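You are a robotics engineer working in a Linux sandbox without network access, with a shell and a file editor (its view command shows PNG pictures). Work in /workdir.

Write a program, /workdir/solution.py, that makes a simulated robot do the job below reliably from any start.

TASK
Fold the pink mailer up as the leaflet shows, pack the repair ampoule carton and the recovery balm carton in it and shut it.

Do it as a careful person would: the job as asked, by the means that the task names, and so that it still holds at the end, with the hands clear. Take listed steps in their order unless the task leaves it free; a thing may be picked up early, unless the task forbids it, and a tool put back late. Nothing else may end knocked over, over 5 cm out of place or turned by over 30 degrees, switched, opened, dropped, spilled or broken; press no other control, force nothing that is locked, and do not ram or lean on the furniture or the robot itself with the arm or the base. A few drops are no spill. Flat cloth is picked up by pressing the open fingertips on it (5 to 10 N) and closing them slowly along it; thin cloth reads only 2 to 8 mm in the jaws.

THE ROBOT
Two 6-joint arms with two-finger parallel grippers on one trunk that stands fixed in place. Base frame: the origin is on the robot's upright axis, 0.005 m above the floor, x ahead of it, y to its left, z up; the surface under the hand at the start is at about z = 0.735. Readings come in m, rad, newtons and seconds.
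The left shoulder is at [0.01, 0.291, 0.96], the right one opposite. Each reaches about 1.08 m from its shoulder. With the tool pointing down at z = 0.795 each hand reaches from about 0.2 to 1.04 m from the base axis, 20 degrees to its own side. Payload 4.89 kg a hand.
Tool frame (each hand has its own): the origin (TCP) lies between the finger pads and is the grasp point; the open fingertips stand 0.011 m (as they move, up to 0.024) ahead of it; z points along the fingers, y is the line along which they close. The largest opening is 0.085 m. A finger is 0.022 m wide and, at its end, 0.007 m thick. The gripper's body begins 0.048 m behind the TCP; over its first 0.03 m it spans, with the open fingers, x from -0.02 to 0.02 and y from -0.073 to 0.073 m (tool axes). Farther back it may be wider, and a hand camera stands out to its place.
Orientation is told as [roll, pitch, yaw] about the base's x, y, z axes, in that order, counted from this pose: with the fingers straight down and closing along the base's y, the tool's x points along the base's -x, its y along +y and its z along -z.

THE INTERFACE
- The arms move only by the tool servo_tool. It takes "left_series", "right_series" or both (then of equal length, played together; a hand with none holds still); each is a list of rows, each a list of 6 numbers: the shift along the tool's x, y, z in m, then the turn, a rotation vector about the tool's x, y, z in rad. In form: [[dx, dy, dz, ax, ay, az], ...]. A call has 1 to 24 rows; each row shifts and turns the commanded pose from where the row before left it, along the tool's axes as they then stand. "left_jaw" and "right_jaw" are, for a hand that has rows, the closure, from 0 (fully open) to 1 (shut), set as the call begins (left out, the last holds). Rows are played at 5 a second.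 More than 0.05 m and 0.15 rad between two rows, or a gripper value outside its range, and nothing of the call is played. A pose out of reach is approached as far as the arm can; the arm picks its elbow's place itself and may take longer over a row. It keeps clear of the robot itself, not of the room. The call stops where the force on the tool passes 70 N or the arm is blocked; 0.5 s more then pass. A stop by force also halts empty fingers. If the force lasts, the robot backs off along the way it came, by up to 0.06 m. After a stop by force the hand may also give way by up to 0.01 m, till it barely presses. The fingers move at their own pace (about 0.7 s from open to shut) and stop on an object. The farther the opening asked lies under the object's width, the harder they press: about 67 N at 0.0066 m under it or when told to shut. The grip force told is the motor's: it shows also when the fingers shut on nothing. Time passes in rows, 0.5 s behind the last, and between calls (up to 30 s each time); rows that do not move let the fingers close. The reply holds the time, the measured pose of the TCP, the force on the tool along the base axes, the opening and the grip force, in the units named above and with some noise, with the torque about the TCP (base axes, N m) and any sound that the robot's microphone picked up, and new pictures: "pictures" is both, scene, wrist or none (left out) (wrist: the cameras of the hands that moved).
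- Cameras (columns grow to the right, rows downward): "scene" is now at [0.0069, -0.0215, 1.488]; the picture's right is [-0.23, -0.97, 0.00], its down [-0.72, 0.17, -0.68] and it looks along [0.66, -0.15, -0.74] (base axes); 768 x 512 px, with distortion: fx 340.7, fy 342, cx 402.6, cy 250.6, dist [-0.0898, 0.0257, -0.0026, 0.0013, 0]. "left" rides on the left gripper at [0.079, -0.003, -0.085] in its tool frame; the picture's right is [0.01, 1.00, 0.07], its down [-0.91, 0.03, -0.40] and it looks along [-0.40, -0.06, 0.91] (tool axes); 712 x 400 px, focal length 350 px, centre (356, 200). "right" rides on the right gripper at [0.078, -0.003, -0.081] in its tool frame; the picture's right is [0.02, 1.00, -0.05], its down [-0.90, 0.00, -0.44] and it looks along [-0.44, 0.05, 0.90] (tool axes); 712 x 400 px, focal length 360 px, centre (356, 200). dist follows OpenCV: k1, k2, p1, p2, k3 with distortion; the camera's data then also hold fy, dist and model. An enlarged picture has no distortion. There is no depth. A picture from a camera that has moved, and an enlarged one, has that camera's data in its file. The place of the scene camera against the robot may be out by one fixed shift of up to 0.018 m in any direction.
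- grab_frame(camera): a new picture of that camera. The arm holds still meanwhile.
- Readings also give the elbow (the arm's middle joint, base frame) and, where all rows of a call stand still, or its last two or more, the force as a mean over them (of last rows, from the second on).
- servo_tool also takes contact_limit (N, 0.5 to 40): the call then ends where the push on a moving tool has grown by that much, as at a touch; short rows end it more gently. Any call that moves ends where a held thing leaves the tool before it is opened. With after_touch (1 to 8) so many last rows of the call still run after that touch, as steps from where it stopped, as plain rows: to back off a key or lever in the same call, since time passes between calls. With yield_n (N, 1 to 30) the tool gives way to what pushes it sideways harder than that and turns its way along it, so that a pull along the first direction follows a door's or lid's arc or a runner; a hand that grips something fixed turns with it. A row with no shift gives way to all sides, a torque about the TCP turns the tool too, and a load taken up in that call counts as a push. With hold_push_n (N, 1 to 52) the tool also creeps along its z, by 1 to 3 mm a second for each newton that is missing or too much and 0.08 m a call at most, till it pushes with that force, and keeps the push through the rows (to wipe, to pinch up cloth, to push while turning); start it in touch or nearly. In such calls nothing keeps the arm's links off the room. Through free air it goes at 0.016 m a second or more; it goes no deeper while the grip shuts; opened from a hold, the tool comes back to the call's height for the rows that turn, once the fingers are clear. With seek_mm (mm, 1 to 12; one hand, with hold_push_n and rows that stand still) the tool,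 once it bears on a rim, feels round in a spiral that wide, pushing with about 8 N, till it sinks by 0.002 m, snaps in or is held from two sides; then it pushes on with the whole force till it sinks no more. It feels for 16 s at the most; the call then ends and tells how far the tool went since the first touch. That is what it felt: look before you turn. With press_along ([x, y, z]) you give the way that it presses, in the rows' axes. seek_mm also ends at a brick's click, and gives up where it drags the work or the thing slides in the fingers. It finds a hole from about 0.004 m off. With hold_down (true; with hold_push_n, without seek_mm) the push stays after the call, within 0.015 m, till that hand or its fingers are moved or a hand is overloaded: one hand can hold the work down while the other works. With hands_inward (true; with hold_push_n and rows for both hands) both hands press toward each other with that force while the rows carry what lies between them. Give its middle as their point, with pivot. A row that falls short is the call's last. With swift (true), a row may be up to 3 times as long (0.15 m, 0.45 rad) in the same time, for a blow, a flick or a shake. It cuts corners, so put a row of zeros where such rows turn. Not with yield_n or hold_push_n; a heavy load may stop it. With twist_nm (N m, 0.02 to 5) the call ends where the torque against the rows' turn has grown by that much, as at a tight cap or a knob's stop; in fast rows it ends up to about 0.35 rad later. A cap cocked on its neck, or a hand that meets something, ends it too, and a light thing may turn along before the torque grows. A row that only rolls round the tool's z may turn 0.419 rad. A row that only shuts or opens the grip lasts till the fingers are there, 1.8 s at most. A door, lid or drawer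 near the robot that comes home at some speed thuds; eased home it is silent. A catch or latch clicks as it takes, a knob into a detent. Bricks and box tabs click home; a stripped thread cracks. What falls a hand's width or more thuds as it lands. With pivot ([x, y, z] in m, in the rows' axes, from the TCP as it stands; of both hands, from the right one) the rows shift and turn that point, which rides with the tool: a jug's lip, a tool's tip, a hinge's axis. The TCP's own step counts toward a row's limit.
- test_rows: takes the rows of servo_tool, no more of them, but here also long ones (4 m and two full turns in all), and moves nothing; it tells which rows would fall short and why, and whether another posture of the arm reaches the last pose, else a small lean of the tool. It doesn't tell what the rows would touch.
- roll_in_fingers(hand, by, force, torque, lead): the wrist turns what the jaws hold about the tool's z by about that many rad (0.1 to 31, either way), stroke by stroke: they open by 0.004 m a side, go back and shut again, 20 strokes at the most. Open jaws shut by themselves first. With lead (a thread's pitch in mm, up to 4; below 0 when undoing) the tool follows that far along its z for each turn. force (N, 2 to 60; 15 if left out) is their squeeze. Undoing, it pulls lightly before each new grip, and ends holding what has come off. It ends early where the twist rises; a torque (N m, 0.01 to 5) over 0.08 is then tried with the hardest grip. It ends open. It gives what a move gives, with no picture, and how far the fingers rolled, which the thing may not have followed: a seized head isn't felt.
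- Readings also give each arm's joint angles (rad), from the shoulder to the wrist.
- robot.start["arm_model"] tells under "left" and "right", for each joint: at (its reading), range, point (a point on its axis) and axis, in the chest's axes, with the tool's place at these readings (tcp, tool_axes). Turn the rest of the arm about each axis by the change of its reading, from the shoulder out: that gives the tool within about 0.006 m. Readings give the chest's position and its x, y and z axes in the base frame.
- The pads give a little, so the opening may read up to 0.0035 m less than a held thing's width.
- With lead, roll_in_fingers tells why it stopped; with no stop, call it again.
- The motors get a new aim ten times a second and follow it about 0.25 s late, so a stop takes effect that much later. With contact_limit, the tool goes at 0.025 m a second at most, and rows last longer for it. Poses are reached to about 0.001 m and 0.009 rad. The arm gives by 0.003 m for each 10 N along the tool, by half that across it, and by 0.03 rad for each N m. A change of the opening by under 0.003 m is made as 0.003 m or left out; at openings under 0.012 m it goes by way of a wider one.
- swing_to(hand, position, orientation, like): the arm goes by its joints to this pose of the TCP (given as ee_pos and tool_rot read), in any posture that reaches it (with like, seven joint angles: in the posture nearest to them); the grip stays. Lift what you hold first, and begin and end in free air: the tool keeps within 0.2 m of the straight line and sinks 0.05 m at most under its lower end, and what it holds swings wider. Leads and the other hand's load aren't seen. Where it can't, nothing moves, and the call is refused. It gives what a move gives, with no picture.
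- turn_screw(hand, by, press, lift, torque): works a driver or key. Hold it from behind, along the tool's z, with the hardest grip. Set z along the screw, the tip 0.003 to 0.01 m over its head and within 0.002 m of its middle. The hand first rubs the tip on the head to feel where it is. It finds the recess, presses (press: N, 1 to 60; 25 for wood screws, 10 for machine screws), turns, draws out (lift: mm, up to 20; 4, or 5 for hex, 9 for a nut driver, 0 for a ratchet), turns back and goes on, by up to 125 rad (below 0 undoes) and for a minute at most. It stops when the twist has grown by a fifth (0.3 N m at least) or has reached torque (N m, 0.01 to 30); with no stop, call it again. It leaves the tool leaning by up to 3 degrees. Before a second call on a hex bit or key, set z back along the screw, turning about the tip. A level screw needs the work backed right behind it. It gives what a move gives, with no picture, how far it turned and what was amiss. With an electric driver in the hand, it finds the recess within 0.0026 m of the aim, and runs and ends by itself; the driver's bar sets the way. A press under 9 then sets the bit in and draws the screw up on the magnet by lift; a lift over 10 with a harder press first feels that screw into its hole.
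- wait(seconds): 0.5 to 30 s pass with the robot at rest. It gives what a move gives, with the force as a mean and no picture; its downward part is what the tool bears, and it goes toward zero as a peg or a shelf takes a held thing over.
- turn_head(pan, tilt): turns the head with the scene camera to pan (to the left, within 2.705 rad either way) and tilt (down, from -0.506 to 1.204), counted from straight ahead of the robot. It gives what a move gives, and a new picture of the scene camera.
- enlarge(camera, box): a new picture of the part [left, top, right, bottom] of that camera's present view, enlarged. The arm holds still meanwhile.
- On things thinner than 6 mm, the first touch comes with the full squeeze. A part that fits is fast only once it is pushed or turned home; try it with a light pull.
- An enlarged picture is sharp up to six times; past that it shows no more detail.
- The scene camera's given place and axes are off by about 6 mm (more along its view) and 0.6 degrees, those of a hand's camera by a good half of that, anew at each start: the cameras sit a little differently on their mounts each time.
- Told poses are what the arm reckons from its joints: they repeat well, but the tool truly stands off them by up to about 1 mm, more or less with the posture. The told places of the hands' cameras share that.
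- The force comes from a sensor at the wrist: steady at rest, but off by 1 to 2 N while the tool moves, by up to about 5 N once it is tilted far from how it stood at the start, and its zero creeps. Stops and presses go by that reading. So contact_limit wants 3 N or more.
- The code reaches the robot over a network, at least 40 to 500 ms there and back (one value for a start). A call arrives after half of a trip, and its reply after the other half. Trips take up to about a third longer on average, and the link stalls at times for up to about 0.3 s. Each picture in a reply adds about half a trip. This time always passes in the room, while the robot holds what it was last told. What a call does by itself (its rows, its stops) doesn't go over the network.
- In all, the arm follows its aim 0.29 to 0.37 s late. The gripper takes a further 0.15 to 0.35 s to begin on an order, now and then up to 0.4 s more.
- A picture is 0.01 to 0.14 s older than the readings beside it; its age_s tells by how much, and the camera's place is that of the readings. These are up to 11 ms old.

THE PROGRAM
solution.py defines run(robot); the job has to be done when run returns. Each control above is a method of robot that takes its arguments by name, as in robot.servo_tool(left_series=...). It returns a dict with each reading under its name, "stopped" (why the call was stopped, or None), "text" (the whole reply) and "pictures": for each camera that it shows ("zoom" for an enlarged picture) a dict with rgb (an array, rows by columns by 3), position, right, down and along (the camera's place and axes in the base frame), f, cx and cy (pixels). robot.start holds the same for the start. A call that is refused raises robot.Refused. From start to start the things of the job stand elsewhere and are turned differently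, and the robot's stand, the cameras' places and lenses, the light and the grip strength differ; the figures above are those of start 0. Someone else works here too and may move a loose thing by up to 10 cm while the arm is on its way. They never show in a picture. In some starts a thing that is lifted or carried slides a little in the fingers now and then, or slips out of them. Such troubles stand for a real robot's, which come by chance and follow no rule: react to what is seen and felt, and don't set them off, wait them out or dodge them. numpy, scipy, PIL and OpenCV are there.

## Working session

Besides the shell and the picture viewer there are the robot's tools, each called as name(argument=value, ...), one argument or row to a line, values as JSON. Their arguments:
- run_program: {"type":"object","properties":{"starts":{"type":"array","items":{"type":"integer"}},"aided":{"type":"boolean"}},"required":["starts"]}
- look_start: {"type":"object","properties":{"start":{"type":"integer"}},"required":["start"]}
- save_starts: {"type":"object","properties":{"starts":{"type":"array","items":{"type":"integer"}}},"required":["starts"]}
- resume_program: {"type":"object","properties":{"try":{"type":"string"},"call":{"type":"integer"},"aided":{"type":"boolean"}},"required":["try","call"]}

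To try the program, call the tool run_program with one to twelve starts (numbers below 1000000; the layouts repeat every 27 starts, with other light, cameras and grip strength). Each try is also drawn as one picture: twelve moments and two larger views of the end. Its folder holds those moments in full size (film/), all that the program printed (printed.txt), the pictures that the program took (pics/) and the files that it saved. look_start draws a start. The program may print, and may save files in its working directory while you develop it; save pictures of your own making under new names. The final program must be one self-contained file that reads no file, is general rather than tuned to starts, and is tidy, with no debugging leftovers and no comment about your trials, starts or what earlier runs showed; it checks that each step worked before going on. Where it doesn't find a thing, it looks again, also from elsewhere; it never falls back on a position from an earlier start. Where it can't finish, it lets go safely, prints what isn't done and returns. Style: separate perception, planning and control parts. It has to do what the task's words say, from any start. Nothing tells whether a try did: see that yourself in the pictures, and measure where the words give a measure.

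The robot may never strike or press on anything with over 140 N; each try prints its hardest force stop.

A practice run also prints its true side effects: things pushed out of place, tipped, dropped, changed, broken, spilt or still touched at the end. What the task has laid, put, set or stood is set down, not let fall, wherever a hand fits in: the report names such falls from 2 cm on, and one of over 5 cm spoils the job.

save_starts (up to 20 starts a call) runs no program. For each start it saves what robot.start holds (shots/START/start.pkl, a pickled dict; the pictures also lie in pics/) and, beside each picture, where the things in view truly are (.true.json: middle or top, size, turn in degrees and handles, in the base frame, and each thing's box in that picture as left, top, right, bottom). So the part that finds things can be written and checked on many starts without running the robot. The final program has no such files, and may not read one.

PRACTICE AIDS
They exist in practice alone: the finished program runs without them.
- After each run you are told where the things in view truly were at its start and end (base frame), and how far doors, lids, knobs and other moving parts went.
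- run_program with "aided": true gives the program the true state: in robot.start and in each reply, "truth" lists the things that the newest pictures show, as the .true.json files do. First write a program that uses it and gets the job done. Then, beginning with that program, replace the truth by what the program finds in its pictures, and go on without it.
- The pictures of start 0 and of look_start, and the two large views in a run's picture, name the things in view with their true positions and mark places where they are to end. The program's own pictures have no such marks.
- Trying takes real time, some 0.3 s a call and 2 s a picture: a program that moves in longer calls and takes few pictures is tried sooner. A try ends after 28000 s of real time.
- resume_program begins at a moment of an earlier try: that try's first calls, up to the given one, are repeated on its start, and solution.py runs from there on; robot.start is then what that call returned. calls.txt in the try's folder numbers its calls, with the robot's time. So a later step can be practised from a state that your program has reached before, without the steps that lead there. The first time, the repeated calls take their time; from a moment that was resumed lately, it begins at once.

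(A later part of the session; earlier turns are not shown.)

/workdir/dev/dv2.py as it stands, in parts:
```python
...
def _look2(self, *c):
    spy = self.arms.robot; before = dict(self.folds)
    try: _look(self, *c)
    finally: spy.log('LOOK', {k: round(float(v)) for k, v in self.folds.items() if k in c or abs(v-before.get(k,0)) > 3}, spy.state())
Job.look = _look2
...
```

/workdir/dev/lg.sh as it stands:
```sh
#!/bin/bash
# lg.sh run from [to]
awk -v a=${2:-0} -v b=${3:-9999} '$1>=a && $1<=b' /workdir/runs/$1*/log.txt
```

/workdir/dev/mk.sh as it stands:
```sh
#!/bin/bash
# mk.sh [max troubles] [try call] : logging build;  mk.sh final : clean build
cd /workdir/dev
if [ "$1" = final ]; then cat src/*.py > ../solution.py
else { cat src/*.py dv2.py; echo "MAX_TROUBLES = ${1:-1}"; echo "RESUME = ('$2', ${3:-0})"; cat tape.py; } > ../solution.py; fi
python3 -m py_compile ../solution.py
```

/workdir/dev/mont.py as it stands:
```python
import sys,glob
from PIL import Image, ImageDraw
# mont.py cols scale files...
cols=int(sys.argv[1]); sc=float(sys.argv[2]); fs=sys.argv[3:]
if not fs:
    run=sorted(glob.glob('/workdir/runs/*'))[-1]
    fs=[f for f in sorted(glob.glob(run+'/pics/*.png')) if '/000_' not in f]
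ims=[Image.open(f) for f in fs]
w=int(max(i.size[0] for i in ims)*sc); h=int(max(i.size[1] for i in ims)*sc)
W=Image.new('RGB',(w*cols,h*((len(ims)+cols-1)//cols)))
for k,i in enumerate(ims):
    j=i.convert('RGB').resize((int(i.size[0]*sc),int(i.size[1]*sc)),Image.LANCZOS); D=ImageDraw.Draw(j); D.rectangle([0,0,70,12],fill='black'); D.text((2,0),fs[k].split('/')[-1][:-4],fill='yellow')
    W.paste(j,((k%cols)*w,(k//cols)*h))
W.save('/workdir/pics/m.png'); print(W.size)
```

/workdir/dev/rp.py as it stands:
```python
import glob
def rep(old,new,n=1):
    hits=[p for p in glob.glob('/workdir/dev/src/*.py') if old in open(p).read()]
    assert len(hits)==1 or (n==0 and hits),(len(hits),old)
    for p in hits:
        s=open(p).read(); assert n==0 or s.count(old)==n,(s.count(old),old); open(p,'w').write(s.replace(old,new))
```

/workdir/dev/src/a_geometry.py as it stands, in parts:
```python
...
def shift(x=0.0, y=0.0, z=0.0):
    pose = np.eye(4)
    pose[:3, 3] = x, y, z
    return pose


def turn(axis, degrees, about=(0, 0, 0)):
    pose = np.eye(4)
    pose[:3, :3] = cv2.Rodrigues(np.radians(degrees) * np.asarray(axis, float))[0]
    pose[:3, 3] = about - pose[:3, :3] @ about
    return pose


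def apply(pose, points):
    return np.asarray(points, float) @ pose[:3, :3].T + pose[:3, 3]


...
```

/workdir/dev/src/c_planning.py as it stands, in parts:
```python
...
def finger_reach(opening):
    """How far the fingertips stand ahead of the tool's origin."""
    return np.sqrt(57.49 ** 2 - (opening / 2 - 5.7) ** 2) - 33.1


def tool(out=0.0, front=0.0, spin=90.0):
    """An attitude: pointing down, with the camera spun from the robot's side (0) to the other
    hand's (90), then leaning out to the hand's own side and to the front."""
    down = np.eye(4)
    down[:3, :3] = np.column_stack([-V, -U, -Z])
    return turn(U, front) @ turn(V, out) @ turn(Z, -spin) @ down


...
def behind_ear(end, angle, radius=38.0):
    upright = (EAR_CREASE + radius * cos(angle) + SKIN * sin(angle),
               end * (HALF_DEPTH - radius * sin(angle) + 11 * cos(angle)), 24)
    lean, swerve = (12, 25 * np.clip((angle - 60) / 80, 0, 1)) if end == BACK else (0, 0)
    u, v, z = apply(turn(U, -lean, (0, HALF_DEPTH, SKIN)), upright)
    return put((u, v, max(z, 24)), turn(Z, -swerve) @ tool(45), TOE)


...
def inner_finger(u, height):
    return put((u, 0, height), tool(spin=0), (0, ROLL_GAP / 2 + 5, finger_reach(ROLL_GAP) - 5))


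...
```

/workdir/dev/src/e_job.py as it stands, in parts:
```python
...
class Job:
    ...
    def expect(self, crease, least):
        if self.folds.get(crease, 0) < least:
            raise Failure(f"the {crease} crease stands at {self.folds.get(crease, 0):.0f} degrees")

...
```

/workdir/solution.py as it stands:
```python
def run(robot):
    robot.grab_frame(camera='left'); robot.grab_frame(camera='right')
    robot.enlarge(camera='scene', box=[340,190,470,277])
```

```bash
cd /workdir/dev && ls ../runs/034_start0/pics | tail; python3 mont.py 2 1 $(ls ../runs/034_start0/pics/*.png | tail -3)
```

```text
139_left.json
139_left.png
140_right.json
140_right.png
141_zoom.json
141_zoom.png
(1536, 1024)
```

View /workdir/pics/m.png

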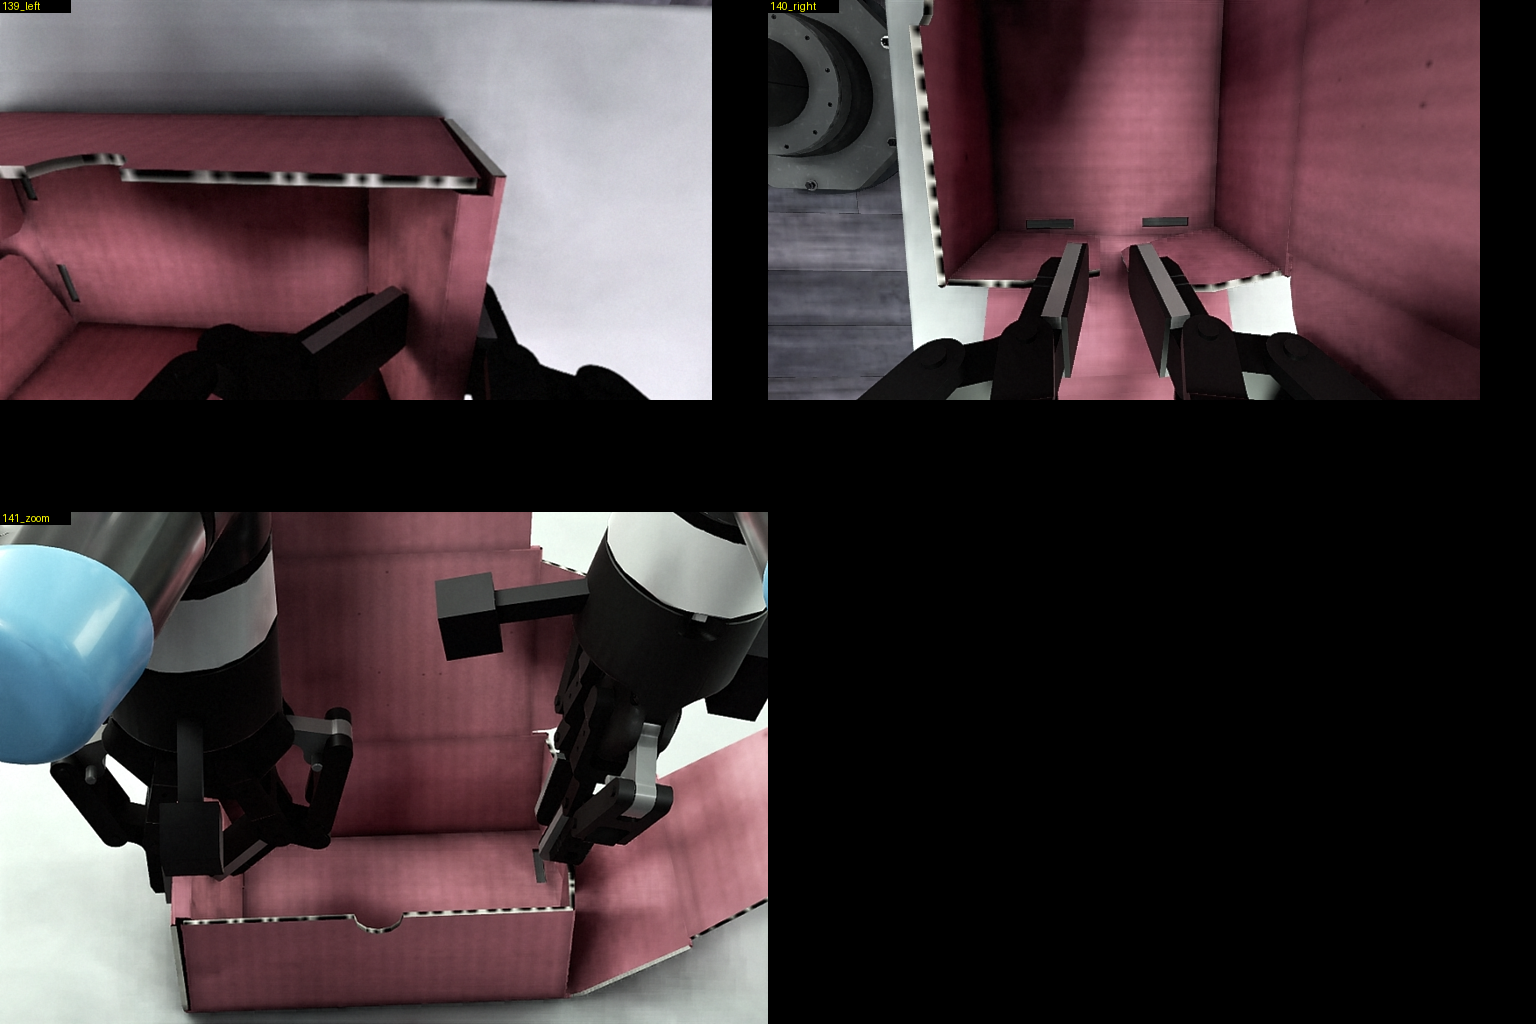

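```bash
cd /workdir/dev && sed -n '/def ear/,/^def [^e]/p' f2.py | head -30; for r in 019 020 021 022 023 024 025; do echo == $r; grep -h -E "[LR][FB]E=1[0-9][0-9]|ear" ../runs/${r}_start0/printed.txt | head -14 | cut -c1-150; done
```

```text
def ears(d, W):
    for end, wall in ((-1, 90), (1, 78)):
        def P(a, r=38, dz=0):
            local = np.array([87.5 + r*cos(a) + 1.5*sin(a), end*(54 - r*sin(a) + 11*cos(a)), 24])
            p = apply(turn(U, -end*(90-wall), (0, end*54, 1.5)), local)
            return put((p[0], p[1], max(p[2], 24)+dz), tool(45), TOE)
        d.go({W: [P(-35, 75, 40), P(-35)]})
        d.go({W: [P(x) for x in sweep(-35, 139, 12)]}); d.show('ear', [W])
        d.go({W: [P(x) for x in [*sweep(139, 60, 20), *sweep(60, 139, 16), 139]*2]}); d.show('ear', [W])
        d.go({W: [P(100), P(70), shift(60)@P(70)]}, step=20); d.show('back', [W])
def outer_wall(d, W, pivot=222, tilt=6):
== 019
44 ear45: rF-0,-1,0 w0.0 RFE=41 @-1,2,-0 y0.6 t0
45 ear130: rF0,0,0 w0.0 RFE=130 @-0,1,-0 y0.2 t0
48 ear45: rF1,1,0 w0.0 BW=80 RBE=44 @0,-0,-0 y-0.2 t0
49 ear130: rF0,-0,0 w0.0 BW=76 RBE=128 @-0,1,-0 y0.2 t0
== 020
44 ear: rF0,0,0 w0.0 RFE=138 @-0,1,-0 y0.1 t0
45 ear: rF0,1,-0 w0.0 RFE=137 @-0,1,-0 y0.0 t0
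48 ear: rF1,-1,-1 w0.0 BW=76 RBE=134 @-1,1,-0 y0.3 t0
49 ear: rF0,-0,-0 w0.0 BW=68 RBE=131 RWing=21 @-1,1,-0 y0.6 t0
== 021
58 ear: lF-1,3,1 w30.0 LFE=166 @0,0,-0 y0.4 t0
59 ear: lF-1,3,3 w30.0 LFE=167 @0,0,1 y0.5 t0
62 ear: lF0,1,2 w30.0 BW=66 LBE=147 @1,1,1 y-0.2 t1
63 ear: lF-0,0,2 w30.0 BW=62 LBE=145 @1,1,1 y-0.0 t0
== 022
  !115 heard: click, click
== 023
== 024
== 025
```

```bash
cd /workdir/dev && python3 - <<'E'
from rp import rep
rep('''def behind_ear(end, angle, radius=38.0):
    upright = (EAR_CREASE + radius * cos(angle) + SKIN * sin(angle),
               end * (HALF_DEPTH - radius * sin(angle) + 11 * cos(angle)), 24)
    lean, swerve = (12, 25 * np.clip((angle - 60) / 80, 0, 1)) if end == BACK else (0, 0)
    u, v, z = apply(turn(U, -lean, (0, HALF_DEPTH, SKIN)), upright)
    return put((u, v, max(z, 24)), turn(Z, -swerve) @ tool(45), TOE)


EARS_GAP = 26.0


def on_ears(back_wall, radius=61.0):
    """One fingertip on each ear of a side; the back one draws its ear and the back wall upright."""
    angle = back_wall - np.interp(back_wall, (70, 90), (53, 56.5))
    point = (np.interp(back_wall, (70, 78, 90), (96, 87, 85)),
''','''def behind_ear(end, wall, angle, radius=38.0):
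    upright = (EAR_CREASE + radius * cos(angle) + SKIN * sin(angle),
               end * (HALF_DEPTH - radius * sin(angle) + 11 * cos(angle)), 24)
    u, v, z = apply(turn(U, end * (wall - 90), (0, end * HALF_DEPTH, SKIN)), upright)
    swerve = np.interp(angle, (60, 140), (0, 20)) if end == BACK else 0
    return put((u, v, max(z, 24)), turn(Z, -swerve) @ tool(45), TOE)


def on_ears(back_ear, back_wall, radius=61.0):
    """One fingertip on each ear of a side; the back one draws its ear and the back wall upright."""
    angle = back_wall - np.interp(back_wall, (70, 90), (53, 56.5))
    point = (np.interp(back_wall, (70, 78, 90), (EAR_CREASE + 30 * cos(back_ear), 87, 85)),
''')
rep('''FRONT, BACK = -1, 1
''','''FRONT, BACK = -1, 1
EARS_GAP = 26.0
''')
rep('''def inner_finger(u, height):
    return put((u, 0, height), tool(spin=0), (0, ROLL_GAP / 2 + 5, finger_reach(ROLL_GAP) - 5))


def against_side_flap(angle):
    return inner_finger(99 + 131 * cos(angle), 131 * sin(angle) - 24)


def over_wall_top(angle):
    return inner_finger(HALF_WIDTH - 7 * sin(angle / 2) - 34 * sin(angle) + 8.5 * cos(angle),
                        RIM + 7 * cos(angle / 2) + 34 * cos(angle) + 8.5 * sin(angle))
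''','''def over_wall_top(angle):
    """The inner finger pushes nearly end on, as an open finger curls under a load on its back."""
    radius = np.interp(angle, (0, 60, 110), (47, 42, 34))
    point = (HALF_WIDTH - 7 * sin(angle / 2) - radius * sin(angle) + 8.5 * cos(angle), 0,
             RIM + 7 * cos(angle / 2) + radius * cos(angle) + 8.5 * sin(angle))
    return put(point, tool(np.clip(85 - angle, 0, 50), spin=0), (0, ROLL_GAP / 2 + 5, finger_reach(ROLL_GAP) - 5))
''')
rep('''        for end in (BACK, FRONT):
            ear = partial(behind_ear, end)
            self.go({side: [shift(40, 0, 70) @ ear(-35, 75), shift(z=35) @ ear(-35, 75), ear(-35)]}, {side: SHUT})
            self.go({side: [*arc(ear, -35, 144, 145, 60, 144, 145, 70, step=13), shift(70, 0, 15) @ ear(70)]})
''','''        for ear in (partial(behind_ear, BACK, self.folds["back"]), partial(behind_ear, FRONT, 90)):
            self.go({side: [shift(40, 0, 70) @ ear(-40, 75), shift(z=35) @ ear(-40, 75), ear(-40)]}, {side: EARS_GAP})
            self.go({side: [*arc(ear, -40, 139, 140, 70, 139, 140, 75, step=13), shift(70, 0, 15) @ ear(75)]})
''')
rep("dict.fromkeys(ears, 75)","dict.fromkeys(ears, 82)")
rep('''            back = np.clip(self.folds["back"], 58, 75)
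            self.go({other: [on_ears(back, 150), on_ears(back, 74)]}, {other: EARS_GAP})
            self.go({other: [on_ears(back), *arc(on_ears, back, 90), shift(z=-3) @ on_ears(90)]}, step=3)
''','''            back = np.clip(self.folds["back"], 35, 80)
            self.go({other: [ears(back, 150), ears(back, 74)]}, {other: EARS_GAP})
            self.go({other: [ears(back), *arc(ears, back, 90), shift(z=-3) @ ears(90)]}, step=3)
''')
rep('''        other = -side
''','''        other = -side
        ears = partial(on_ears, self.folds[HAND[other] + " back ear"])
''')
rep("shift(0, -10, 60) @ on_ears(90)","shift(0, -10, 60) @ ears(90)")
rep("*arc(lifting, 7, 50)]","*arc(lifting, 7, 85, 62)]")
rep('''        self.go({side: arc(against_side_flap, 58, 90)})
        self.go({side: [*arc(over_wall_top, 0, 110, step=10), shift''','''        self.go({side: [*arc(over_wall_top, -10, 110, step=10), shift''')
E
./mk.sh 0 032_start0 50
```

```text
(no output)
```

resume_program(
  try="032_start0",
  call=50,
  aided=true,
)

```text
start 0: the program ran to its end; ended at 221 s after 46 calls; force stops 0; side effects: care box front is still touched; picture: runs/035_start0/film.png
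truly, at the start (base frame, m): pink mailer middle [0.665, -0.172, 0.736], turned -99.0 degrees; repair ampoule carton middle [0.768, 0.091, 0.744], turned -83.0 degrees; pink mailer inside top [0.669, -0.173, 0.738], turned -99.0 degrees; recovery balm carton middle [0.621, -0.568, 0.744], turned -71.0 degrees; pink mailer left front ear middle [0.601, -0.049, 0.736], turned to -0.0 degrees (shut 90.0, open 0.0); pink mailer left inner wall middle [0.697, 0.017, 0.736], turned to 0.0 degrees (shut 90.0, open 0.0); pink mailer left wall top middle [0.691, -0.017, 0.736], turned to 0.0 degrees (shut 90.0, open 0.0); pink mailer left outer wall middle [0.685, -0.051, 0.736], turned to -0.0 degrees (shut 90.0, open 0.0); pink mailer right inner wall middle [0.634, -0.361, 0.736], turned to 0.0 degrees (shut 90.0, open 0.0); pink mailer right wall top middle [0.639, -0.328, 0.736], turned to 0.0 degrees (shut 90.0, open 0.0); pink mailer front wall middle [0.581, -0.158, 0.736], turned to 0.0 degrees (shut 90.0, open 0.0); pink mailer right outer wall middle [0.645, -0.293, 0.736], turned to -0.0 degrees (shut 90.0, open 0.0); pink mailer right front ear middle [0.564, -0.268, 0.736], turned to -0.0 degrees (shut 90.0, open 0.0); pink mailer left back ear middle [0.767, -0.076, 0.736], turned to 0.0 degrees (shut 90.0, open 0.0); pink mailer right back ear middle [0.73, -0.296, 0.736], turned to 0.0 degrees (shut 90.0, open 0.0); pink mailer right lid wing middle [0.816, -0.301, 0.736], turned to 0.0 degrees (shut 90.0, open 0.0)
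truly, at the end (base frame, m): pink mailer middle [0.634, -0.178, 0.736], turned -102.0 degrees; repair ampoule carton middle [0.768, 0.091, 0.744], turned -83.0 degrees; pink mailer inside top [0.638, -0.178, 0.738], turned -102.0 degrees; recovery balm carton middle [0.621, -0.568, 0.744], turned -71.0 degrees; pink mailer front wall middle [0.58, -0.167, 0.768], turned to 89.1 degrees (shut 90.0, open 0.0); pink mailer left front ear middle [0.621, -0.084, 0.767], turned to 84.1 degrees (shut 90.0, open 0.0); pink mailer left outer wall middle [0.657, -0.065, 0.757], turned to 39.8 degrees (shut 90.0, open 0.0); pink mailer left wall top middle [0.662, -0.039, 0.779], turned to 1.3 degrees (shut 90.0, open 0.0); pink mailer left back ear middle [0.703, -0.094, 0.774], turned to 69.6 degrees (shut 90.0, open 0.0); pink mailer left inner wall middle [0.667, -0.014, 0.802], turned to 1.3 degrees (shut 90.0, open 0.0); pink mailer back wall middle [0.703, -0.192, 0.763], turned to 57.4 degrees (shut 90.0, open 0.0); pink mailer right front ear middle [0.584, -0.264, 0.767], turned to 73.7 degrees (shut 90.0, open 0.0); pink mailer right back ear middle [0.665, -0.282, 0.774], turned to 69.6 degrees (shut 90.0, open 0.0); pink mailer lid middle [0.748, -0.201, 0.833], turned to -0.4 degrees (shut 90.0, open 0.0); pink mailer right outer wall middle [0.609, -0.297, 0.744], turned to 14.1 degrees (shut 90.0, open 0.0); pink mailer left lid wing middle [0.768, -0.1, 0.833], turned to 0.0 degrees (shut 90.0, open 0.0)
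truly, parts that move: pink mailer left front ear turns from 90 (shut) to 0 (open) degrees: -0 at the start, -0 to 114.5 on the way, 84.1 at the end; pink mailer left inner wall turns from 90 (shut) to 0 (open) degrees: 0 at the start, 0 to 6.8 on the way, 1.3 at the end; pink mailer left wall top turns from 90 (shut) to 0 (open) degrees: 0 at the start, 0 to 8.2 on the way, 1.3 at the end; pink mailer left outer wall turns from 90 (shut) to 0 (open) degrees: -0 at the start, -0 to 92.5 on the way, 39.8 at the end; pink mailer right inner wall turns from 90 (shut) to 0 (open) degrees: 0 at the start, 0 to 8 on the way, 1.2 at the end; pink mailer right wall top turns from 90 (shut) to 0 (open) degrees: 0 at the start, 0 to 9.3 on the way, 1.2 at the end; pink mailer front wall turns from 90 (shut) to 0 (open) degrees: 0 at the start, -0.6 to 90.7 on the way, 89.1 at the end; pink mailer right outer wall turns from 90 (shut) to 0 (open) degrees: -0 at the start, -0 to 92.5 on the way, 14.1 at the end
Trouble trying to raise the right outer wall: the right outer crease stands at 15 degrees
at call 96
```

```bash
cd /workdir/dev && ./lg.sh 035 51
```

```text
51 fold_ears:3 l-5,-2,5 w3 r5,1,2 w28 BW=45 RBE=-5 @-1,0,1 y1.0 
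52 fold_ears:4 r0,0,0 w30 BW=58 RBE=106 @1,2,1 y0.2 
53 fold_ears:4 r-1,0,0 w30 RBE=70 @2,2,1 y0.1 
54 fold_ears:3 r-1,0,0 w30  @2,2,1 y0.2 
55 fold_ears:4 r0,0,0 w30 RFE=104 @1,2,1 y0.2 
56 fold_ears:4 r-1,0,0 w30 RFE=64 @2,2,1 y0.2 
58 park:6 r-1,0,0 w30  @2,2,1 y0.3 
59 LOOK {'back': 55}  @2,1,1 y0.1
60 hold:8 l0,-1,9 w3 r0,0,0 w30  @2,1,1 y0.0 
61 hold:9 r-1,0,0 w30  @2,1,1 y0.0 
62 hold:10 l4,2,4 w3 r-2,-1,3 w3  @2,0,1 y-0.1 
63 let_go:3 l1,1,2 w30  @2,0,1 y-0.0 
64 park:6 l1,0,1 w30  @2,0,1 y0.1 
65 fold_ears:3 l-5,3,5 w28 BW=43 LBE=-4 @6,-1,2 y-0.8 
66 fold_ears:4 l0,1,2 w26 BW=56 LBE=101 @3,1,1 y-0.1 
67 fold_ears:4 l1,1,2 w26 LBE=70 @2,1,1 y-0.0 
68 fold_ears:3 l1,1,2 w26  @2,1,1 y0.1 
69 fold_ears:4 l0,1,2 w26 LFE=114 @2,1,1 y0.0 
70 fold_ears:4 l2,2,2 w26 LFE=81 @2,1,1 y0.0 
72 park:6 l1,1,1 w26  @2,1,1 y0.0 
73 LOOK {'back': 53}  @2,0,1 y0.1
74 e_outer_wall:13 l1,1,2 w85  @2,1,1 y0.2 
75 e_outer_wall:14 l1,1,2 w85 r-1,0,1 w3 FW=82 ROW=6 @3,0,17 y0.2 t9 
76 e_outer_wall:15 l1,1,2 w85  @3,0,17 y0.2 t9 
77 e_outer_wall:16 r-1,1,2 w3 FW=64 LIW=3 LOW=7 LWT=4 ROW=1 @3,1,1 y-0.2 
78 e_outer_wall:17 l-1,1,2 w85 LBE=94 LFE=95 LIW=7 LOW=92 LWT=8 @3,1,1 y-0.2 
79 e_outer_wall:18 l1,1,2 w85 LBE=70 LFE=81 LIW=1 LOW=43 LWT=1 @2,1,1 y-0.0 
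80 e_outer_wall:19 r-1,-1,1 w3 FW=89 LFE=85 @2,1,1 y0.1 
81 park:6 l0,1,1 w85  @2,1,1 y-0.1 
82 LOOK {'back': 54, 'left outer': 42}  @2,1,1 y0.1
83 hold:8 l1,1,2 w30  @2,1,1 y-0.1 
84 hold:9 l1,1,2 w30  @2,1,1 y-0.0 
85 hold:10 l2,3,2 w3 r0,-2,6 w3  @2,0,1 y-0.1 
86 let_go:3 r-1,0,0 w30  @2,0,1 y-0.2 
87 park:6 r-1,0,0 w30 LOW=40 @2,0,1 y-0.1 
88 e_outer_wall:13 r-1,0,0 w85  @2,0,1 y-0.2 
89 e_outer_wall:14 l2,1,3 w3 r-1,0,0 w85  @0,0,14 y-0.2 t8 
90 e_outer_wall:15 r-1,0,0 w85  @0,0,14 y-0.3 t8 
91 e_outer_wall:16 l0,1,5 w3 FW=65 LFE=81 RIW=3 ROW=7 RWT=4 @1,1,1 y0.2 
92 e_outer_wall:17 r1,0,0 w85 RBE=94 RFE=95 RIW=8 ROW=92 RWT=9 @1,0,2 y0.3 
93 e_outer_wall:18 r-1,0,0 w85 RBE=70 RFE=63 RIW=1 ROW=43 RWT=1 @2,0,1 y-0.1 
94 e_outer_wall:19 l2,1,4 w3 FW=89 LFE=84 RFE=74 ROW=14 @1,1,1 y0.3 
95 park:6 r0,0,0 w85  @1,1,1 y0.3 
96 LOOK {'back': 54, 'right outer': 15}  @2,1,1 y0.2
96 TROUBLE the right outer crease stands at 15 degrees
```

```bash
cd /workdir/dev && python3 - <<'E'
from rp import rep
rep('''    upright = (EAR_CREASE + radius * cos(angle) + SKIN * sin(angle),
               end * (HALF_DEPTH - radius * sin(angle) + 11 * cos(angle)), 24)
    u, v, z = apply(turn(U, end * (wall - 90), (0, end * HALF_DEPTH, SKIN)), upright)
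    swerve = np.interp(angle, (60, 140), (0, 20)) if end == BACK else 0
    return put((u, v, max(z, 24)), turn(Z, -swerve) @ tool(45), TOE)
''','''    """The hand swerves as the ear nears its wall, so that the knuckles clear that wall."""
    outside = 11 * cos(angle) - radius * sin(angle)
    height = max(24, (23 + outside * cos(wall)) / sin(wall))
    upright = (EAR_CREASE + radius * cos(angle) + SKIN * sin(angle), end * (HALF_DEPTH + outside), height)
    point = apply(turn(U, end * (wall - 90), (0, end * HALF_DEPTH, SKIN)), upright)
    return put(point, turn(Z, -end * np.interp(angle, (70, 150), (0, 27))) @ tool(45), TOE)
''')
rep('''shift(40, 0, 70) @ ear(-40, 75), shift(z=35) @ ear(-40, 75), ear(-40)]}, {side: EARS_GAP})
            self.go({side: [*arc(ear, -40, 139, 140, 70, 139, 140, 75, step=13), shift(70, 0, 15) @ ear(75)]})
''','''shift(40, 0, 70) @ ear(-25, 75), shift(z=35) @ ear(-25, 75), ear(-35)]}, {side: SHUT})
            self.go({side: [*arc(ear, -35, *[164, 165, 75] * 3, step=13), shift(70, 0, 15) @ ear(75)]})
''')
rep("self.expect(name, 28)","self.expect(name, 12)")
E
sed -i "s/before = dict(self.folds)$/before = spy.__dict__.get('lastfolds', {})/; s/^    finally: spy.log('LOOK'\(.*\)$/    finally: spy.log('LOOK'\1; spy.lastfolds = dict(self.folds)/" dv2.py; sed -i "s/{k: round(float(v)) for k, v in self.folds.items() if k in c or abs(v-before.get(k,0)) > 3}/' '.join(f\"{k.replace('left ','l').replace('right ','r').replace(' ','')}:{v:.0f}\" for k, v in self.folds.items() if k in c or abs(v-before.get(k,0)) > 3)/" dv2.py; grep -n "LOOK" dv2.py
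./mk.sh 0 032_start0 50
```

```text
49:    finally: spy.log('LOOK', ' '.join(f"{k.replace('left ','l').replace('right ','r').replace(' ','')}:{v:.0f}" for k, v in self.folds.items() if k in c or abs(v-before.get(k,0)) > 3), spy.state()); spy.lastfolds = dict(self.folds)
```

resume_program(
  try="032_start0",
  call=50,
  aided=true,
)

```text
start 0: the program ran to its end; ended at 505 s after 182 calls; force stops 0; side effects: none; picture: runs/036_start0/film.png
truly, at the start (base frame, m): pink mailer middle [0.665, -0.172, 0.736], turned -99.0 degrees; repair ampoule carton middle [0.768, 0.091, 0.744], turned -83.0 degrees; pink mailer inside top [0.669, -0.173, 0.738], turned -99.0 degrees; recovery balm carton middle [0.621, -0.568, 0.744], turned -71.0 degrees; pink mailer left front ear middle [0.601, -0.049, 0.736], turned to -0.0 degrees (shut 90.0, open 0.0); pink mailer left inner wall middle [0.697, 0.017, 0.736], turned to 0.0 degrees (shut 90.0, open 0.0); pink mailer left wall top middle [0.691, -0.017, 0.736], turned to 0.0 degrees (shut 90.0, open 0.0); pink mailer left outer wall middle [0.685, -0.051, 0.736], turned to -0.0 degrees (shut 90.0, open 0.0); pink mailer right inner wall middle [0.634, -0.361, 0.736], turned to 0.0 degrees (shut 90.0, open 0.0); pink mailer right wall top middle [0.639, -0.328, 0.736], turned to 0.0 degrees (shut 90.0, open 0.0); pink mailer front wall middle [0.581, -0.158, 0.736], turned to 0.0 degrees (shut 90.0, open 0.0); pink mailer right outer wall middle [0.645, -0.293, 0.736], turned to -0.0 degrees (shut 90.0, open 0.0); pink mailer right front ear middle [0.564, -0.268, 0.736], turned to -0.0 degrees (shut 90.0, open 0.0); pink mailer left back ear middle [0.767, -0.076, 0.736], turned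 to 0.0 degrees (shut 90.0, open 0.0); pink mailer right back ear middle [0.73, -0.296, 0.736], turned to 0.0 degrees (shut 90.0, open 0.0); pink mailer right lid wing middle [0.816, -0.301, 0.736], turned to 0.0 degrees (shut 90.0, open 0.0)
truly, at the end (base frame, m): pink mailer middle [0.656, -0.187, 0.736], turned -94.0 degrees; repair ampoule carton middle [0.662, -0.151, 0.747], turned -94.0 degrees; pink mailer inside top [0.66, -0.188, 0.738], turned -94.0 degrees; pink mailer right wall top middle [0.651, -0.275, 0.799], turned to 92.5 degrees (shut 90.0, open 0.0); pink mailer left wall top middle [0.662, -0.1, 0.799], turned to 90.3 degrees (shut 90.0, open 0.0); pink mailer right outer wall middle [0.65, -0.278, 0.768], turned to 89.6 degrees (shut 90.0, open 0.0); pink mailer left front ear middle [0.632, -0.098, 0.767], turned to 89.5 degrees (shut 90.0, open 0.0); pink mailer left outer wall middle [0.662, -0.096, 0.768], turned to 89.6 degrees (shut 90.0, open 0.0); pink mailer right inner wall middle [0.651, -0.271, 0.768], turned to 86.9 degrees (shut 90.0, open 0.0); pink mailer left inner wall middle [0.662, -0.104, 0.768], turned to 89.0 degrees (shut 90.0, open 0.0); pink mailer right lid wing middle [0.653, -0.262, 0.774], turned to 102.9 degrees (shut 90.0, open 0.0); pink mailer left lid wing middle [0.663, -0.109, 0.774], turned to 93.1 degrees (shut 90.0, open 0.0); pink mailer right back ear middle [0.68, -0.277, 0.766], turned to 89.5 degrees (shut 90.0, open 0.0); pink mailer lid middle [0.657, -0.187, 0.797], turned to 91.5 degrees (shut 90.0, open 0.0); pink mailer front wall middle [0.602, -0.184, 0.767], turned to 89.3 degrees (shut 90.0, open 0.0); pink mailer tuck flap middle [0.605, -0.184, 0.767], turned to 88.1 degrees (shut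 90.0, open 0.0)
truly, parts that move: pink mailer left front ear turns from 90 (shut) to 0 (open) degrees: -0 at the start, -0 to 143.4 on the way, 89.5 at the end; pink mailer left inner wall turns from 90 (shut) to 0 (open) degrees: 0 at the start, 0 to 109.7 on the way, 89 at the end; pink mailer left wall top turns from 90 (shut) to 0 (open) degrees: 0 at the start, 0 to 97.8 on the way, 90.3 at the end; pink mailer left outer wall turns from 90 (shut) to 0 (open) degrees: -0 at the start, -0 to 92 on the way, 89.6 at the end; pink mailer right inner wall turns from 90 (shut) to 0 (open) degrees: 0 at the start, 0 to 110.4 on the way, 86.9 at the end; pink mailer right wall top turns from 90 (shut) to 0 (open) degrees: 0 at the start, 0 to 98.7 on the way, 92.5 at the end; pink mailer front wall turns from 90 (shut) to 0 (open) degrees: 0 at the start, 0 to 90.1 on the way, 89.3 at the end; pink mailer right outer wall turns from 90 (shut) to 0 (open) degrees: -0 at the start, -0 to 93 on the way, 89.6 at the end
The mailer is folded, packed and shut.
```

```bash
cd /workdir/dev && ./lg.sh 036 51
```

```text
51 fold_ears:3 r-1,0,0 w0  @2,1,1 y0.1 
52 fold_ears:4 r-1,0,0 w0 RBE=78 @2,1,1 y0.3 
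53 fold_ears:4 l1,0,7 w3 r-1,0,2 w0 BW=53 RBE=141 @1,2,1 y0.3 
54 fold_ears:4 r0,0,0 w0 RBE=80 @2,1,1 y0.3 
55 fold_ears:3 r-1,0,0 w0  @2,1,1 y0.2 
56 fold_ears:4 l2,2,6 w3 r-1,0,0 w0 RFE=79 @2,2,1 y0.1 
57 fold_ears:4 r0,0,0 w0 BW=50 RBE=97 RFE=147 @2,2,1 y0.1 
58 fold_ears:4 r-1,0,0 w0 RBE=80 RFE=83 @2,2,1 y0.1 
60 park:6 l3,1,7 w3 r0,0,0 w0  @2,2,1 y0.2 
61 LOOK back:51 rfrontear:82 rbackear:74  @2,1,1 y0.0
62 hold:8 l3,2,7 w3 r-1,0,0 w30  @2,1,1 y0.0 
63 hold:9 r-1,0,0 w30  @2,1,1 y0.0 
64 hold:10 l2,3,6 w3 r0,-2,2 w3  @2,1,1 y0.1 
65 let_go:3 l1,1,2 w30  @2,1,1 y0.2 
66 park:6 l1,1,1 w30  @2,1,1 y0.2 
67 fold_ears:3 l1,1,2 w0 BW=52 @2,1,1 y0.2 
68 fold_ears:4 l2,1,2 w0 BW=55 LBE=77 @2,1,1 y0.2 
69 fold_ears:4 l0,0,3 w0 BW=52 LBE=143 @2,2,1 y0.1 
70 fold_ears:4 l2,1,2 w0 LBE=81 @2,1,1 y0.2 
71 fold_ears:3 l1,1,2 w0  @2,1,1 y0.2 
72 fold_ears:4 l2,1,1 w0 LFE=77 @2,1,1 y0.2 
73 fold_ears:4 l2,2,0 w0 LBE=97 LFE=143 @2,1,1 y0.3 
74 fold_ears:4 l2,1,1 w0 LBE=81 LFE=81 @2,1,1 y0.2 
76 park:6 l1,1,1 w0  @2,1,1 y0.2 
77 LOOK back:52 lfrontear:90 lbackear:54  @2,0,1 y0.1
78 e_outer_wall:13 l1,1,2 w85  @2,0,1 y0.1 
79 e_outer_wall:14 l1,1,2 w85 r-1,-1,1 w3 FW=82 ROW=6 @3,0,17 y0.2 t9 
80 e_outer_wall:15 l1,1,2 w85  @3,0,17 y0.3 t9 
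81 e_outer_wall:16 r0,0,5 w3 FW=64 LIW=3 LOW=7 LWT=4 ROW=1 @3,1,1 y-0.5 
82 e_outer_wall:17 l0,1,2 w85 LBE=93 LFE=94 LIW=7 LOW=92 LWT=8 @3,1,1 y-0.3 
83 e_outer_wall:18 l1,1,2 w85 LBE=81 LFE=81 LIW=1 LOW=43 LWT=1 @3,1,1 y-0.3 
84 e_outer_wall:19 r-1,0,5 w3 FW=89 LFE=85 @1,1,1 y0.1 
85 park:6 l1,1,1 w85  @2,1,1 y-0.0 
86 LOOK back:52 louter:41  @2,0,1 y0.0
87 hold:8 l1,1,2 w30  @2,0,1 y0.0 
88 hold:9 l1,1,2 w30  @2,0,1 y0.0 
89 hold:10 l1,0,2 w3  @2,1,1 y-0.3 
90 let_go:3 r-1,0,0 w30  @2,1,1 y-0.2 
91 park:6 r0,0,0 w30 LOW=40 @2,2,1 y-0.1 
92 e_outer_wall:13 r-1,0,1 w85  @2,1,1 y-0.2 
93 e_outer_wall:14 l3,1,3 w3 r-1,0,0 w85 BW=55 @0,1,15 y-0.4 t9 
94 e_outer_wall:15 r0,0,0 w85  @0,1,15 y-0.4 t9 
95 e_outer_wall:16 l0,1,4 w3 FW=65 LFE=81 RIW=3 ROW=7 RWT=4 @1,1,1 y0.1 
96 e_outer_wall:17 r1,0,0 w85 RBE=95 RFE=96 RIW=7 ROW=93 RWT=8 @1,1,1 y0.2 
97 e_outer_wall:18 r-1,0,0 w85 RBE=80 RFE=83 RIW=1 ROW=43 RWT=1 @2,1,1 y-0.0 
98 e_outer_wall:19 l2,1,4 w3 FW=90 LFE=85 @2,1,1 y0.1 
99 park:6 r0,0,0 w85  @2,1,1 y-0.1 
100 LOOK back:53 router:43  @2,1,1 y-0.0
101 k_inner_wall:9 r0,0,1 w26  @2,1,1 y0.1 
102 k_inner_wall:10 r0,0,11 w26 BW=85 RBE=96 RWg=6 @2,1,1 y0.6 
103 let_go:3 l1,1,2 w30 r0,0,12 w26  @2,1,1 y0.6 
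104 park:6 l1,1,1 w30 r1,0,11 w26 L=-4 ROW=40 @2,1,1 y0.6 
105 k_inner_wall:14 l1,2,2 w0 r1,-1,12 w26 LBE=85 LOW=60 @2,1,1 y0.4 
106 k_inner_wall:16 l1,2,2 w48 r0,-1,11 w26 LFE=88 LOW=70 @2,1,1 y0.4 
107 k_inner_wall:17 l0,0,4 w48 r1,-1,11 w26 LBE=90 LIW=14 LOW=88 LWT=98 @2,1,1 y0.4 
108 k_inner_wall:17 l1,0,2 w48 r0,-1,11 w26 LIW=47 @2,1,1 y0.4 
109 k_inner_wall:20 l2,1,0 w29 r0,-1,11 w26 LIW=58 @2,1,1 y0.6 
110 k_inner_wall:20 l3,0,5 w26 r0,-1,11 w26 LIW=63 @2,1,1 y0.6 
111 k_inner_wall:20 l4,2,4 w22 r-1,0,10 w26 LIW=80 LWT=86 @1,1,1 y0.3 
112 k_inner_wall:20 l3,1,-1 w12 r1,-1,10 w26 LIW=108 LWT=70 RFE=86 @2,1,2 y0.4 
113 k_inner_wall:20 l1,0,-2 w12 r2,-1,10 w26 RWg=3 @1,0,3 y0.4 t1 
114 k_inner_wall:20 l5,1,-2 w10 r-1,-1,10 w26  @-1,0,4 y0.4 t1 
115 k_inner_wall:24 l2,0,3 w10 r-1,0,9 w27 RBE=92 @-1,0,1 y0.4 
116 k_inner_wall:24 l-1,-3,15 w10 r-1,0,8 w26  @-1,0,1 y0.4 
117 k_inner_wall:24 l0,-6,27 w10 r0,0,8 w26 LWT=72 @-1,0,1 y0.4 
118 k_inner_wall:24 l-1,-9,37 w10 r-1,-1,8 w26 LIW=100 LWT=80 @-1,0,1 y0.4 !heard: click, click
119 k_inner_wall:25 l3,0,5 w10 r-1,-1,9 w27  @-1,0,1 y0.4 
120 k_inner_wall:26 l0,0,0 w26 r0,-1,9 w27  @-1,0,1 y0.4 
121 k_inner_wall:27 l0,1,0 w26 r0,0,8 w27 RWg=1 @-1,0,1 y0.4 
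122 k_inner_wall:29 l0,0,0 w0 r0,-1,9 w27  @-1,0,1 y0.4 
123 k_inner_wall:30 l0,0,0 w0 r0,-1,9 w27 LIW=89 LWT=90 @-1,0,1 y0.4 
124 k_inner_wall:32 r0,0,0 w26 RBE=82 RWg=8 @1,2,1 y2.4 
125 park:6 l1,1,0 w0 r-1,0,1 w26  @1,2,1 y2.4 
126 LOOK back:89 rwing:8 lid:-5 tuck:3 lbackear:89 louter:87 router:39 ltop:90 linner:90  @2,0,1 y0.3
127 hold:8 l1,1,2 w30  @2,0,1 y0.3 
128 hold:9 l1,1,2 w30  @2,0,1 y0.3 
129 hold:10 l1,1,2 w3 L=-1 @2,1,2 y0.1 
130 k_inner_wall:14 r-1,0,1 w0 RBE=86 ROW=61 @2,1,2 y0.1 
131 k_inner_wall:16 r-1,0,0 w48 ROW=71 @2,1,2 y0.1 
132 k_inner_wall:17 r0,0,2 w48 RBE=89 RFE=89 RIW=11 ROW=88 RWT=98 @2,1,1 y0.1 
133 k_inner_wall:17 r0,0,2 w48 BW=88 RIW=42 @2,1,1 y-0.0 
134 k_inner_wall:20 r2,1,1 w28 RIW=56 @1,1,1 y0.1 
135 k_inner_wall:20 r1,1,1 w26 RIW=61 @1,1,1 y0.0 !STOP row 6 (right hand): the held thing left the tool; the comma
136 k_inner_wall:20 l-2,1,2 w3 r3,2,5 w26  @1,0,1 y0.4 
137 k_inner_wall:20 r4,1,7 w21 RIW=80 RWT=86 @1,0,1 y0.5 
138 k_inner_wall:20 r4,1,-1 w14 RIW=103 RWT=71 @1,0,2 y0.1 
139 k_inner_wall:20 r5,1,-4 w14  @2,1,4 y0.1 t1 
140 k_inner_wall:20 r2,1,-3 w9 RIW=110 @2,1,4 y0.1 t1 
141 k_inner_wall:24 r2,0,3 w9  @2,0,2 y0.4 t1 
142 k_inner_wall:24 r3,-4,17 w9  @2,0,1 y0.4 
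143 k_inner_wall:24 r4,-8,32 w9  @1,0,1 y0.5 
144 k_inner_wall:24 r5,-9,44 w9 RIW=100 RWT=80 @1,0,1 y0.5 !heard: click, click
145 k_inner_wall:25 r2,1,6 w10  @1,0,1 y0.5 
146 k_inner_wall:26 r0,0,0 w26  @2,0,1 y0.1 
147 k_inner_wall:27 r0,0,0 w26  @3,0,1 y0.0 
148 k_inner_wall:29 r0,0,0 w0  @2,0,1 y0.1 
149 k_inner_wall:30 r0,0,0 w0 RIW=87 RWT=92 @3,0,1 y-0.0 
150 let_go:3 l1,1,2 w30  @3,0,1 y-0.0 
151 park:6 l0,1,0 w30  @2,0,1 y-0.3 
152 park:6 l1,1,0 w30 r0,0,0 w0  @2,0,1 y0.3 
153 LOOK lid:-1 rfrontear:89 rbackear:89 router:88 rtop:90 rinner:90  @1,0,1 y0.2
154 seek_carton:2 l0,1,1 w85 r0,0,0 w85  @1,0,1 y0.2 
157 park:6 r0,0,0 w85  @1,0,1 y0.2 
158 pick_up:5 l0,0,1 w85  @1,0,1 y0.2 
160 pick_up:12 l0,0,1 w70  @2,0,1 y-0.0 
161 pick_up:13 l0,0,1 w70  @2,0,1 y-0.0 
162 pick_up:16 l0,0,1 w47  @2,0,1 y-0.0 
163 pick_up:16 l0,0,1 w47  @2,0,1 y-0.0 
164 pack:15 l0,-1,-1 w47  @2,0,1 y-0.1 
165 pack:16 l0,-1,-1 w47  @1,2,1 y-0.1 
166 pack:17 l0,0,0 w47  @2,2,1 y-0.3 !STOP row 15 (left hand): the force on the tool changed by as muc
167 pack:21 l-1,0,0 w53  @2,2,1 y-0.3 
168 pack:22 l0,0,-1 w53  @2,3,1 y-0.2 
169 park:6 l1,1,0 w53 r0,0,0 w85  @2,2,1 y-0.8 
170 LOOK   @2,0,1 y-0.6
172 seek_carton:2 l1,0,1 w85 r0,0,0 w85  @2,0,1 y-0.6 
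175 park:6 l1,0,1 w85  @2,0,1 y-0.6 
176 pick_up:5 r0,0,0 w85  @2,0,1 y-0.6 
178 pick_up:12 r0,0,0 w65  @2,0,1 y-0.6 
179 pick_up:13 r0,0,0 w65  @2,0,1 y-0.6 
180 pick_up:16 r0,0,1 w41  @2,0,1 y-0.6 
181 pick_up:16 r0,0,1 w40  @2,0,1 y-0.6 
182 pack:15 r0,0,0 w40  @2,0,1 y-0.3 
183 pack:16 r0,0,-1 w40  @3,5,1 y2.0 
184 pack:17 r0,0,0 w40  @3,6,1 y1.8 !STOP row 15 (right hand): the force on the tool changed by as mu
185 pack:21 r0,0,0 w46  @3,6,1 y1.8 
186 pack:22 r0,0,0 w46  @3,6,1 y1.7 
187 park:6 l1,1,1 w85 r0,0,0 w46  @3,6,1 y1.4 
188 LOOK   @2,0,1 y-0.5
190 hold:8 l1,1,2 w30  @2,0,1 y0.0 
191 hold:9 l1,1,2 w30  @2,0,1 y-0.1 
192 hold:10 l1,1,3 w3  @2,-1,1 y-0.2 
193 pinch_wing:3 r-1,0,0 w70  @2,-1,1 y-0.2 
194 pinch_wing:7 r0,0,0 w70 BW=90 RWg=144 @1,-1,1 y0.2 
195 pinch_wing:8 r0,1,-1 w31  @1,-1,1 y0.2 
196 pinch_wing:9 r-1,0,0 w9 RWg=172 @1,0,1 y-0.1 
197 release_wing:1 r-1,0,0 w70 RWg=131 @1,0,1 y-0.1 
198 release_wing:2 r-1,1,0 w70 RWg=92 @1,-1,1 y-0.1 
199 pinch_wing:7 r0,0,0 w70 RWg=144 @1,-1,1 y-0.2 
200 pinch_wing:8 r0,0,0 w30  @1,0,1 y-0.1 
201 pinch_wing:9 r-2,-1,-1 w10 RWg=170 @1,0,1 y-0.1 
202 let_go:3 l1,1,2 w30  @1,0,1 y-0.1 
203 park:6 l1,1,1 w30  @1,0,1 y-0.2 
204 ld_lid_flaps:6 l1,1,2 w0  @1,0,1 y-0.3 
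205 ld_lid_flaps:7 l2,2,2 w0 TF=59 @1,1,1 y0.6 
206 ld_lid_flaps:7 l2,1,2 w0  @0,1,1 y-0.4 
207 pinch_wing:3 l1,1,2 w70  @0,1,1 y-0.8 
208 pinch_wing:7 l0,1,3 w70 LWg=136 @9,0,1 y1.1 
209 pinch_wing:8 l1,2,2 w30  @8,0,1 y-0.4 
210 pinch_wing:9 l2,1,2 w9 LWg=168 @9,0,1 y0.3 
211 release_wing:1 l1,1,2 w71 LWg=120 @9,0,1 y-0.4 
212 release_wing:2 l2,1,2 w71 LWg=89 @8,1,1 y-1.1 
213 pinch_wing:7 l0,1,2 w71 LWg=131 @8,1,1 y-1.7 
214 pinch_wing:8 l1,2,1 w31 LWg=136 @9,0,1 y-0.1 
215 pinch_wing:9 l2,0,3 w10 LWg=166 @10,0,1 y0.4 
216 release_wing:1 l1,0,2 w71 LWg=119 @10,0,1 y-0.1 
217 release_wing:2 l2,1,2 w71 LWg=93 @10,0,1 y-0.4 
218 ld_lid_flaps:11 l2,2,2 w71  @10,0,1 y-0.6 
219 release_wing:1 r-1,0,0 w70 RWg=116 @7,8,1 y2.3 
220 release_wing:2 r-1,1,0 w70 RWg=103 @9,11,1 y4.1 
221 ld_lid_flaps:11 r-1,1,0 w70  @9,12,1 y4.5 
222 park:6 l1,1,1 w71 r0,1,0 w70  @9,12,1 y4.5 
223 LOOK rwing:102 lwing:88 tuck:133  @3,3,1 y0.7
224 shut_lid:4 l1,2,2 w0 r0,0,-1 w0  @3,2,1 y0.3 
225 shut_lid:7 l2,2,2 w0 r-1,0,-1 w0  @3,0,1 y0.3 
226 shut_lid:8 l2,0,9 w0 L=11 TF=115 @3,2,1 y0.2 
227 shut_lid:9 l2,-2,6 w0 r-1,3,4 w0 L=58 @2,3,1 y-0.3 
228 shut_lid:10 l1,-3,6 w0 r-1,2,10 w0 L=62 @2,3,1 y-0.3 
229 shut_lid:11 l0,0,2 w0 r-1,0,9 w0 L=64 TF=105 @2,3,1 y-0.1 
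230 shut_lid:12 l0,-1,9 w0 L=92 TF=88 @2,2,1 y0.0 
231 park:6 l1,1,1 w0 r0,0,0 w0  @2,2,1 y-0.3 
232 LOOK lid:92 tuck:90  @3,0,1 y-1.3
```

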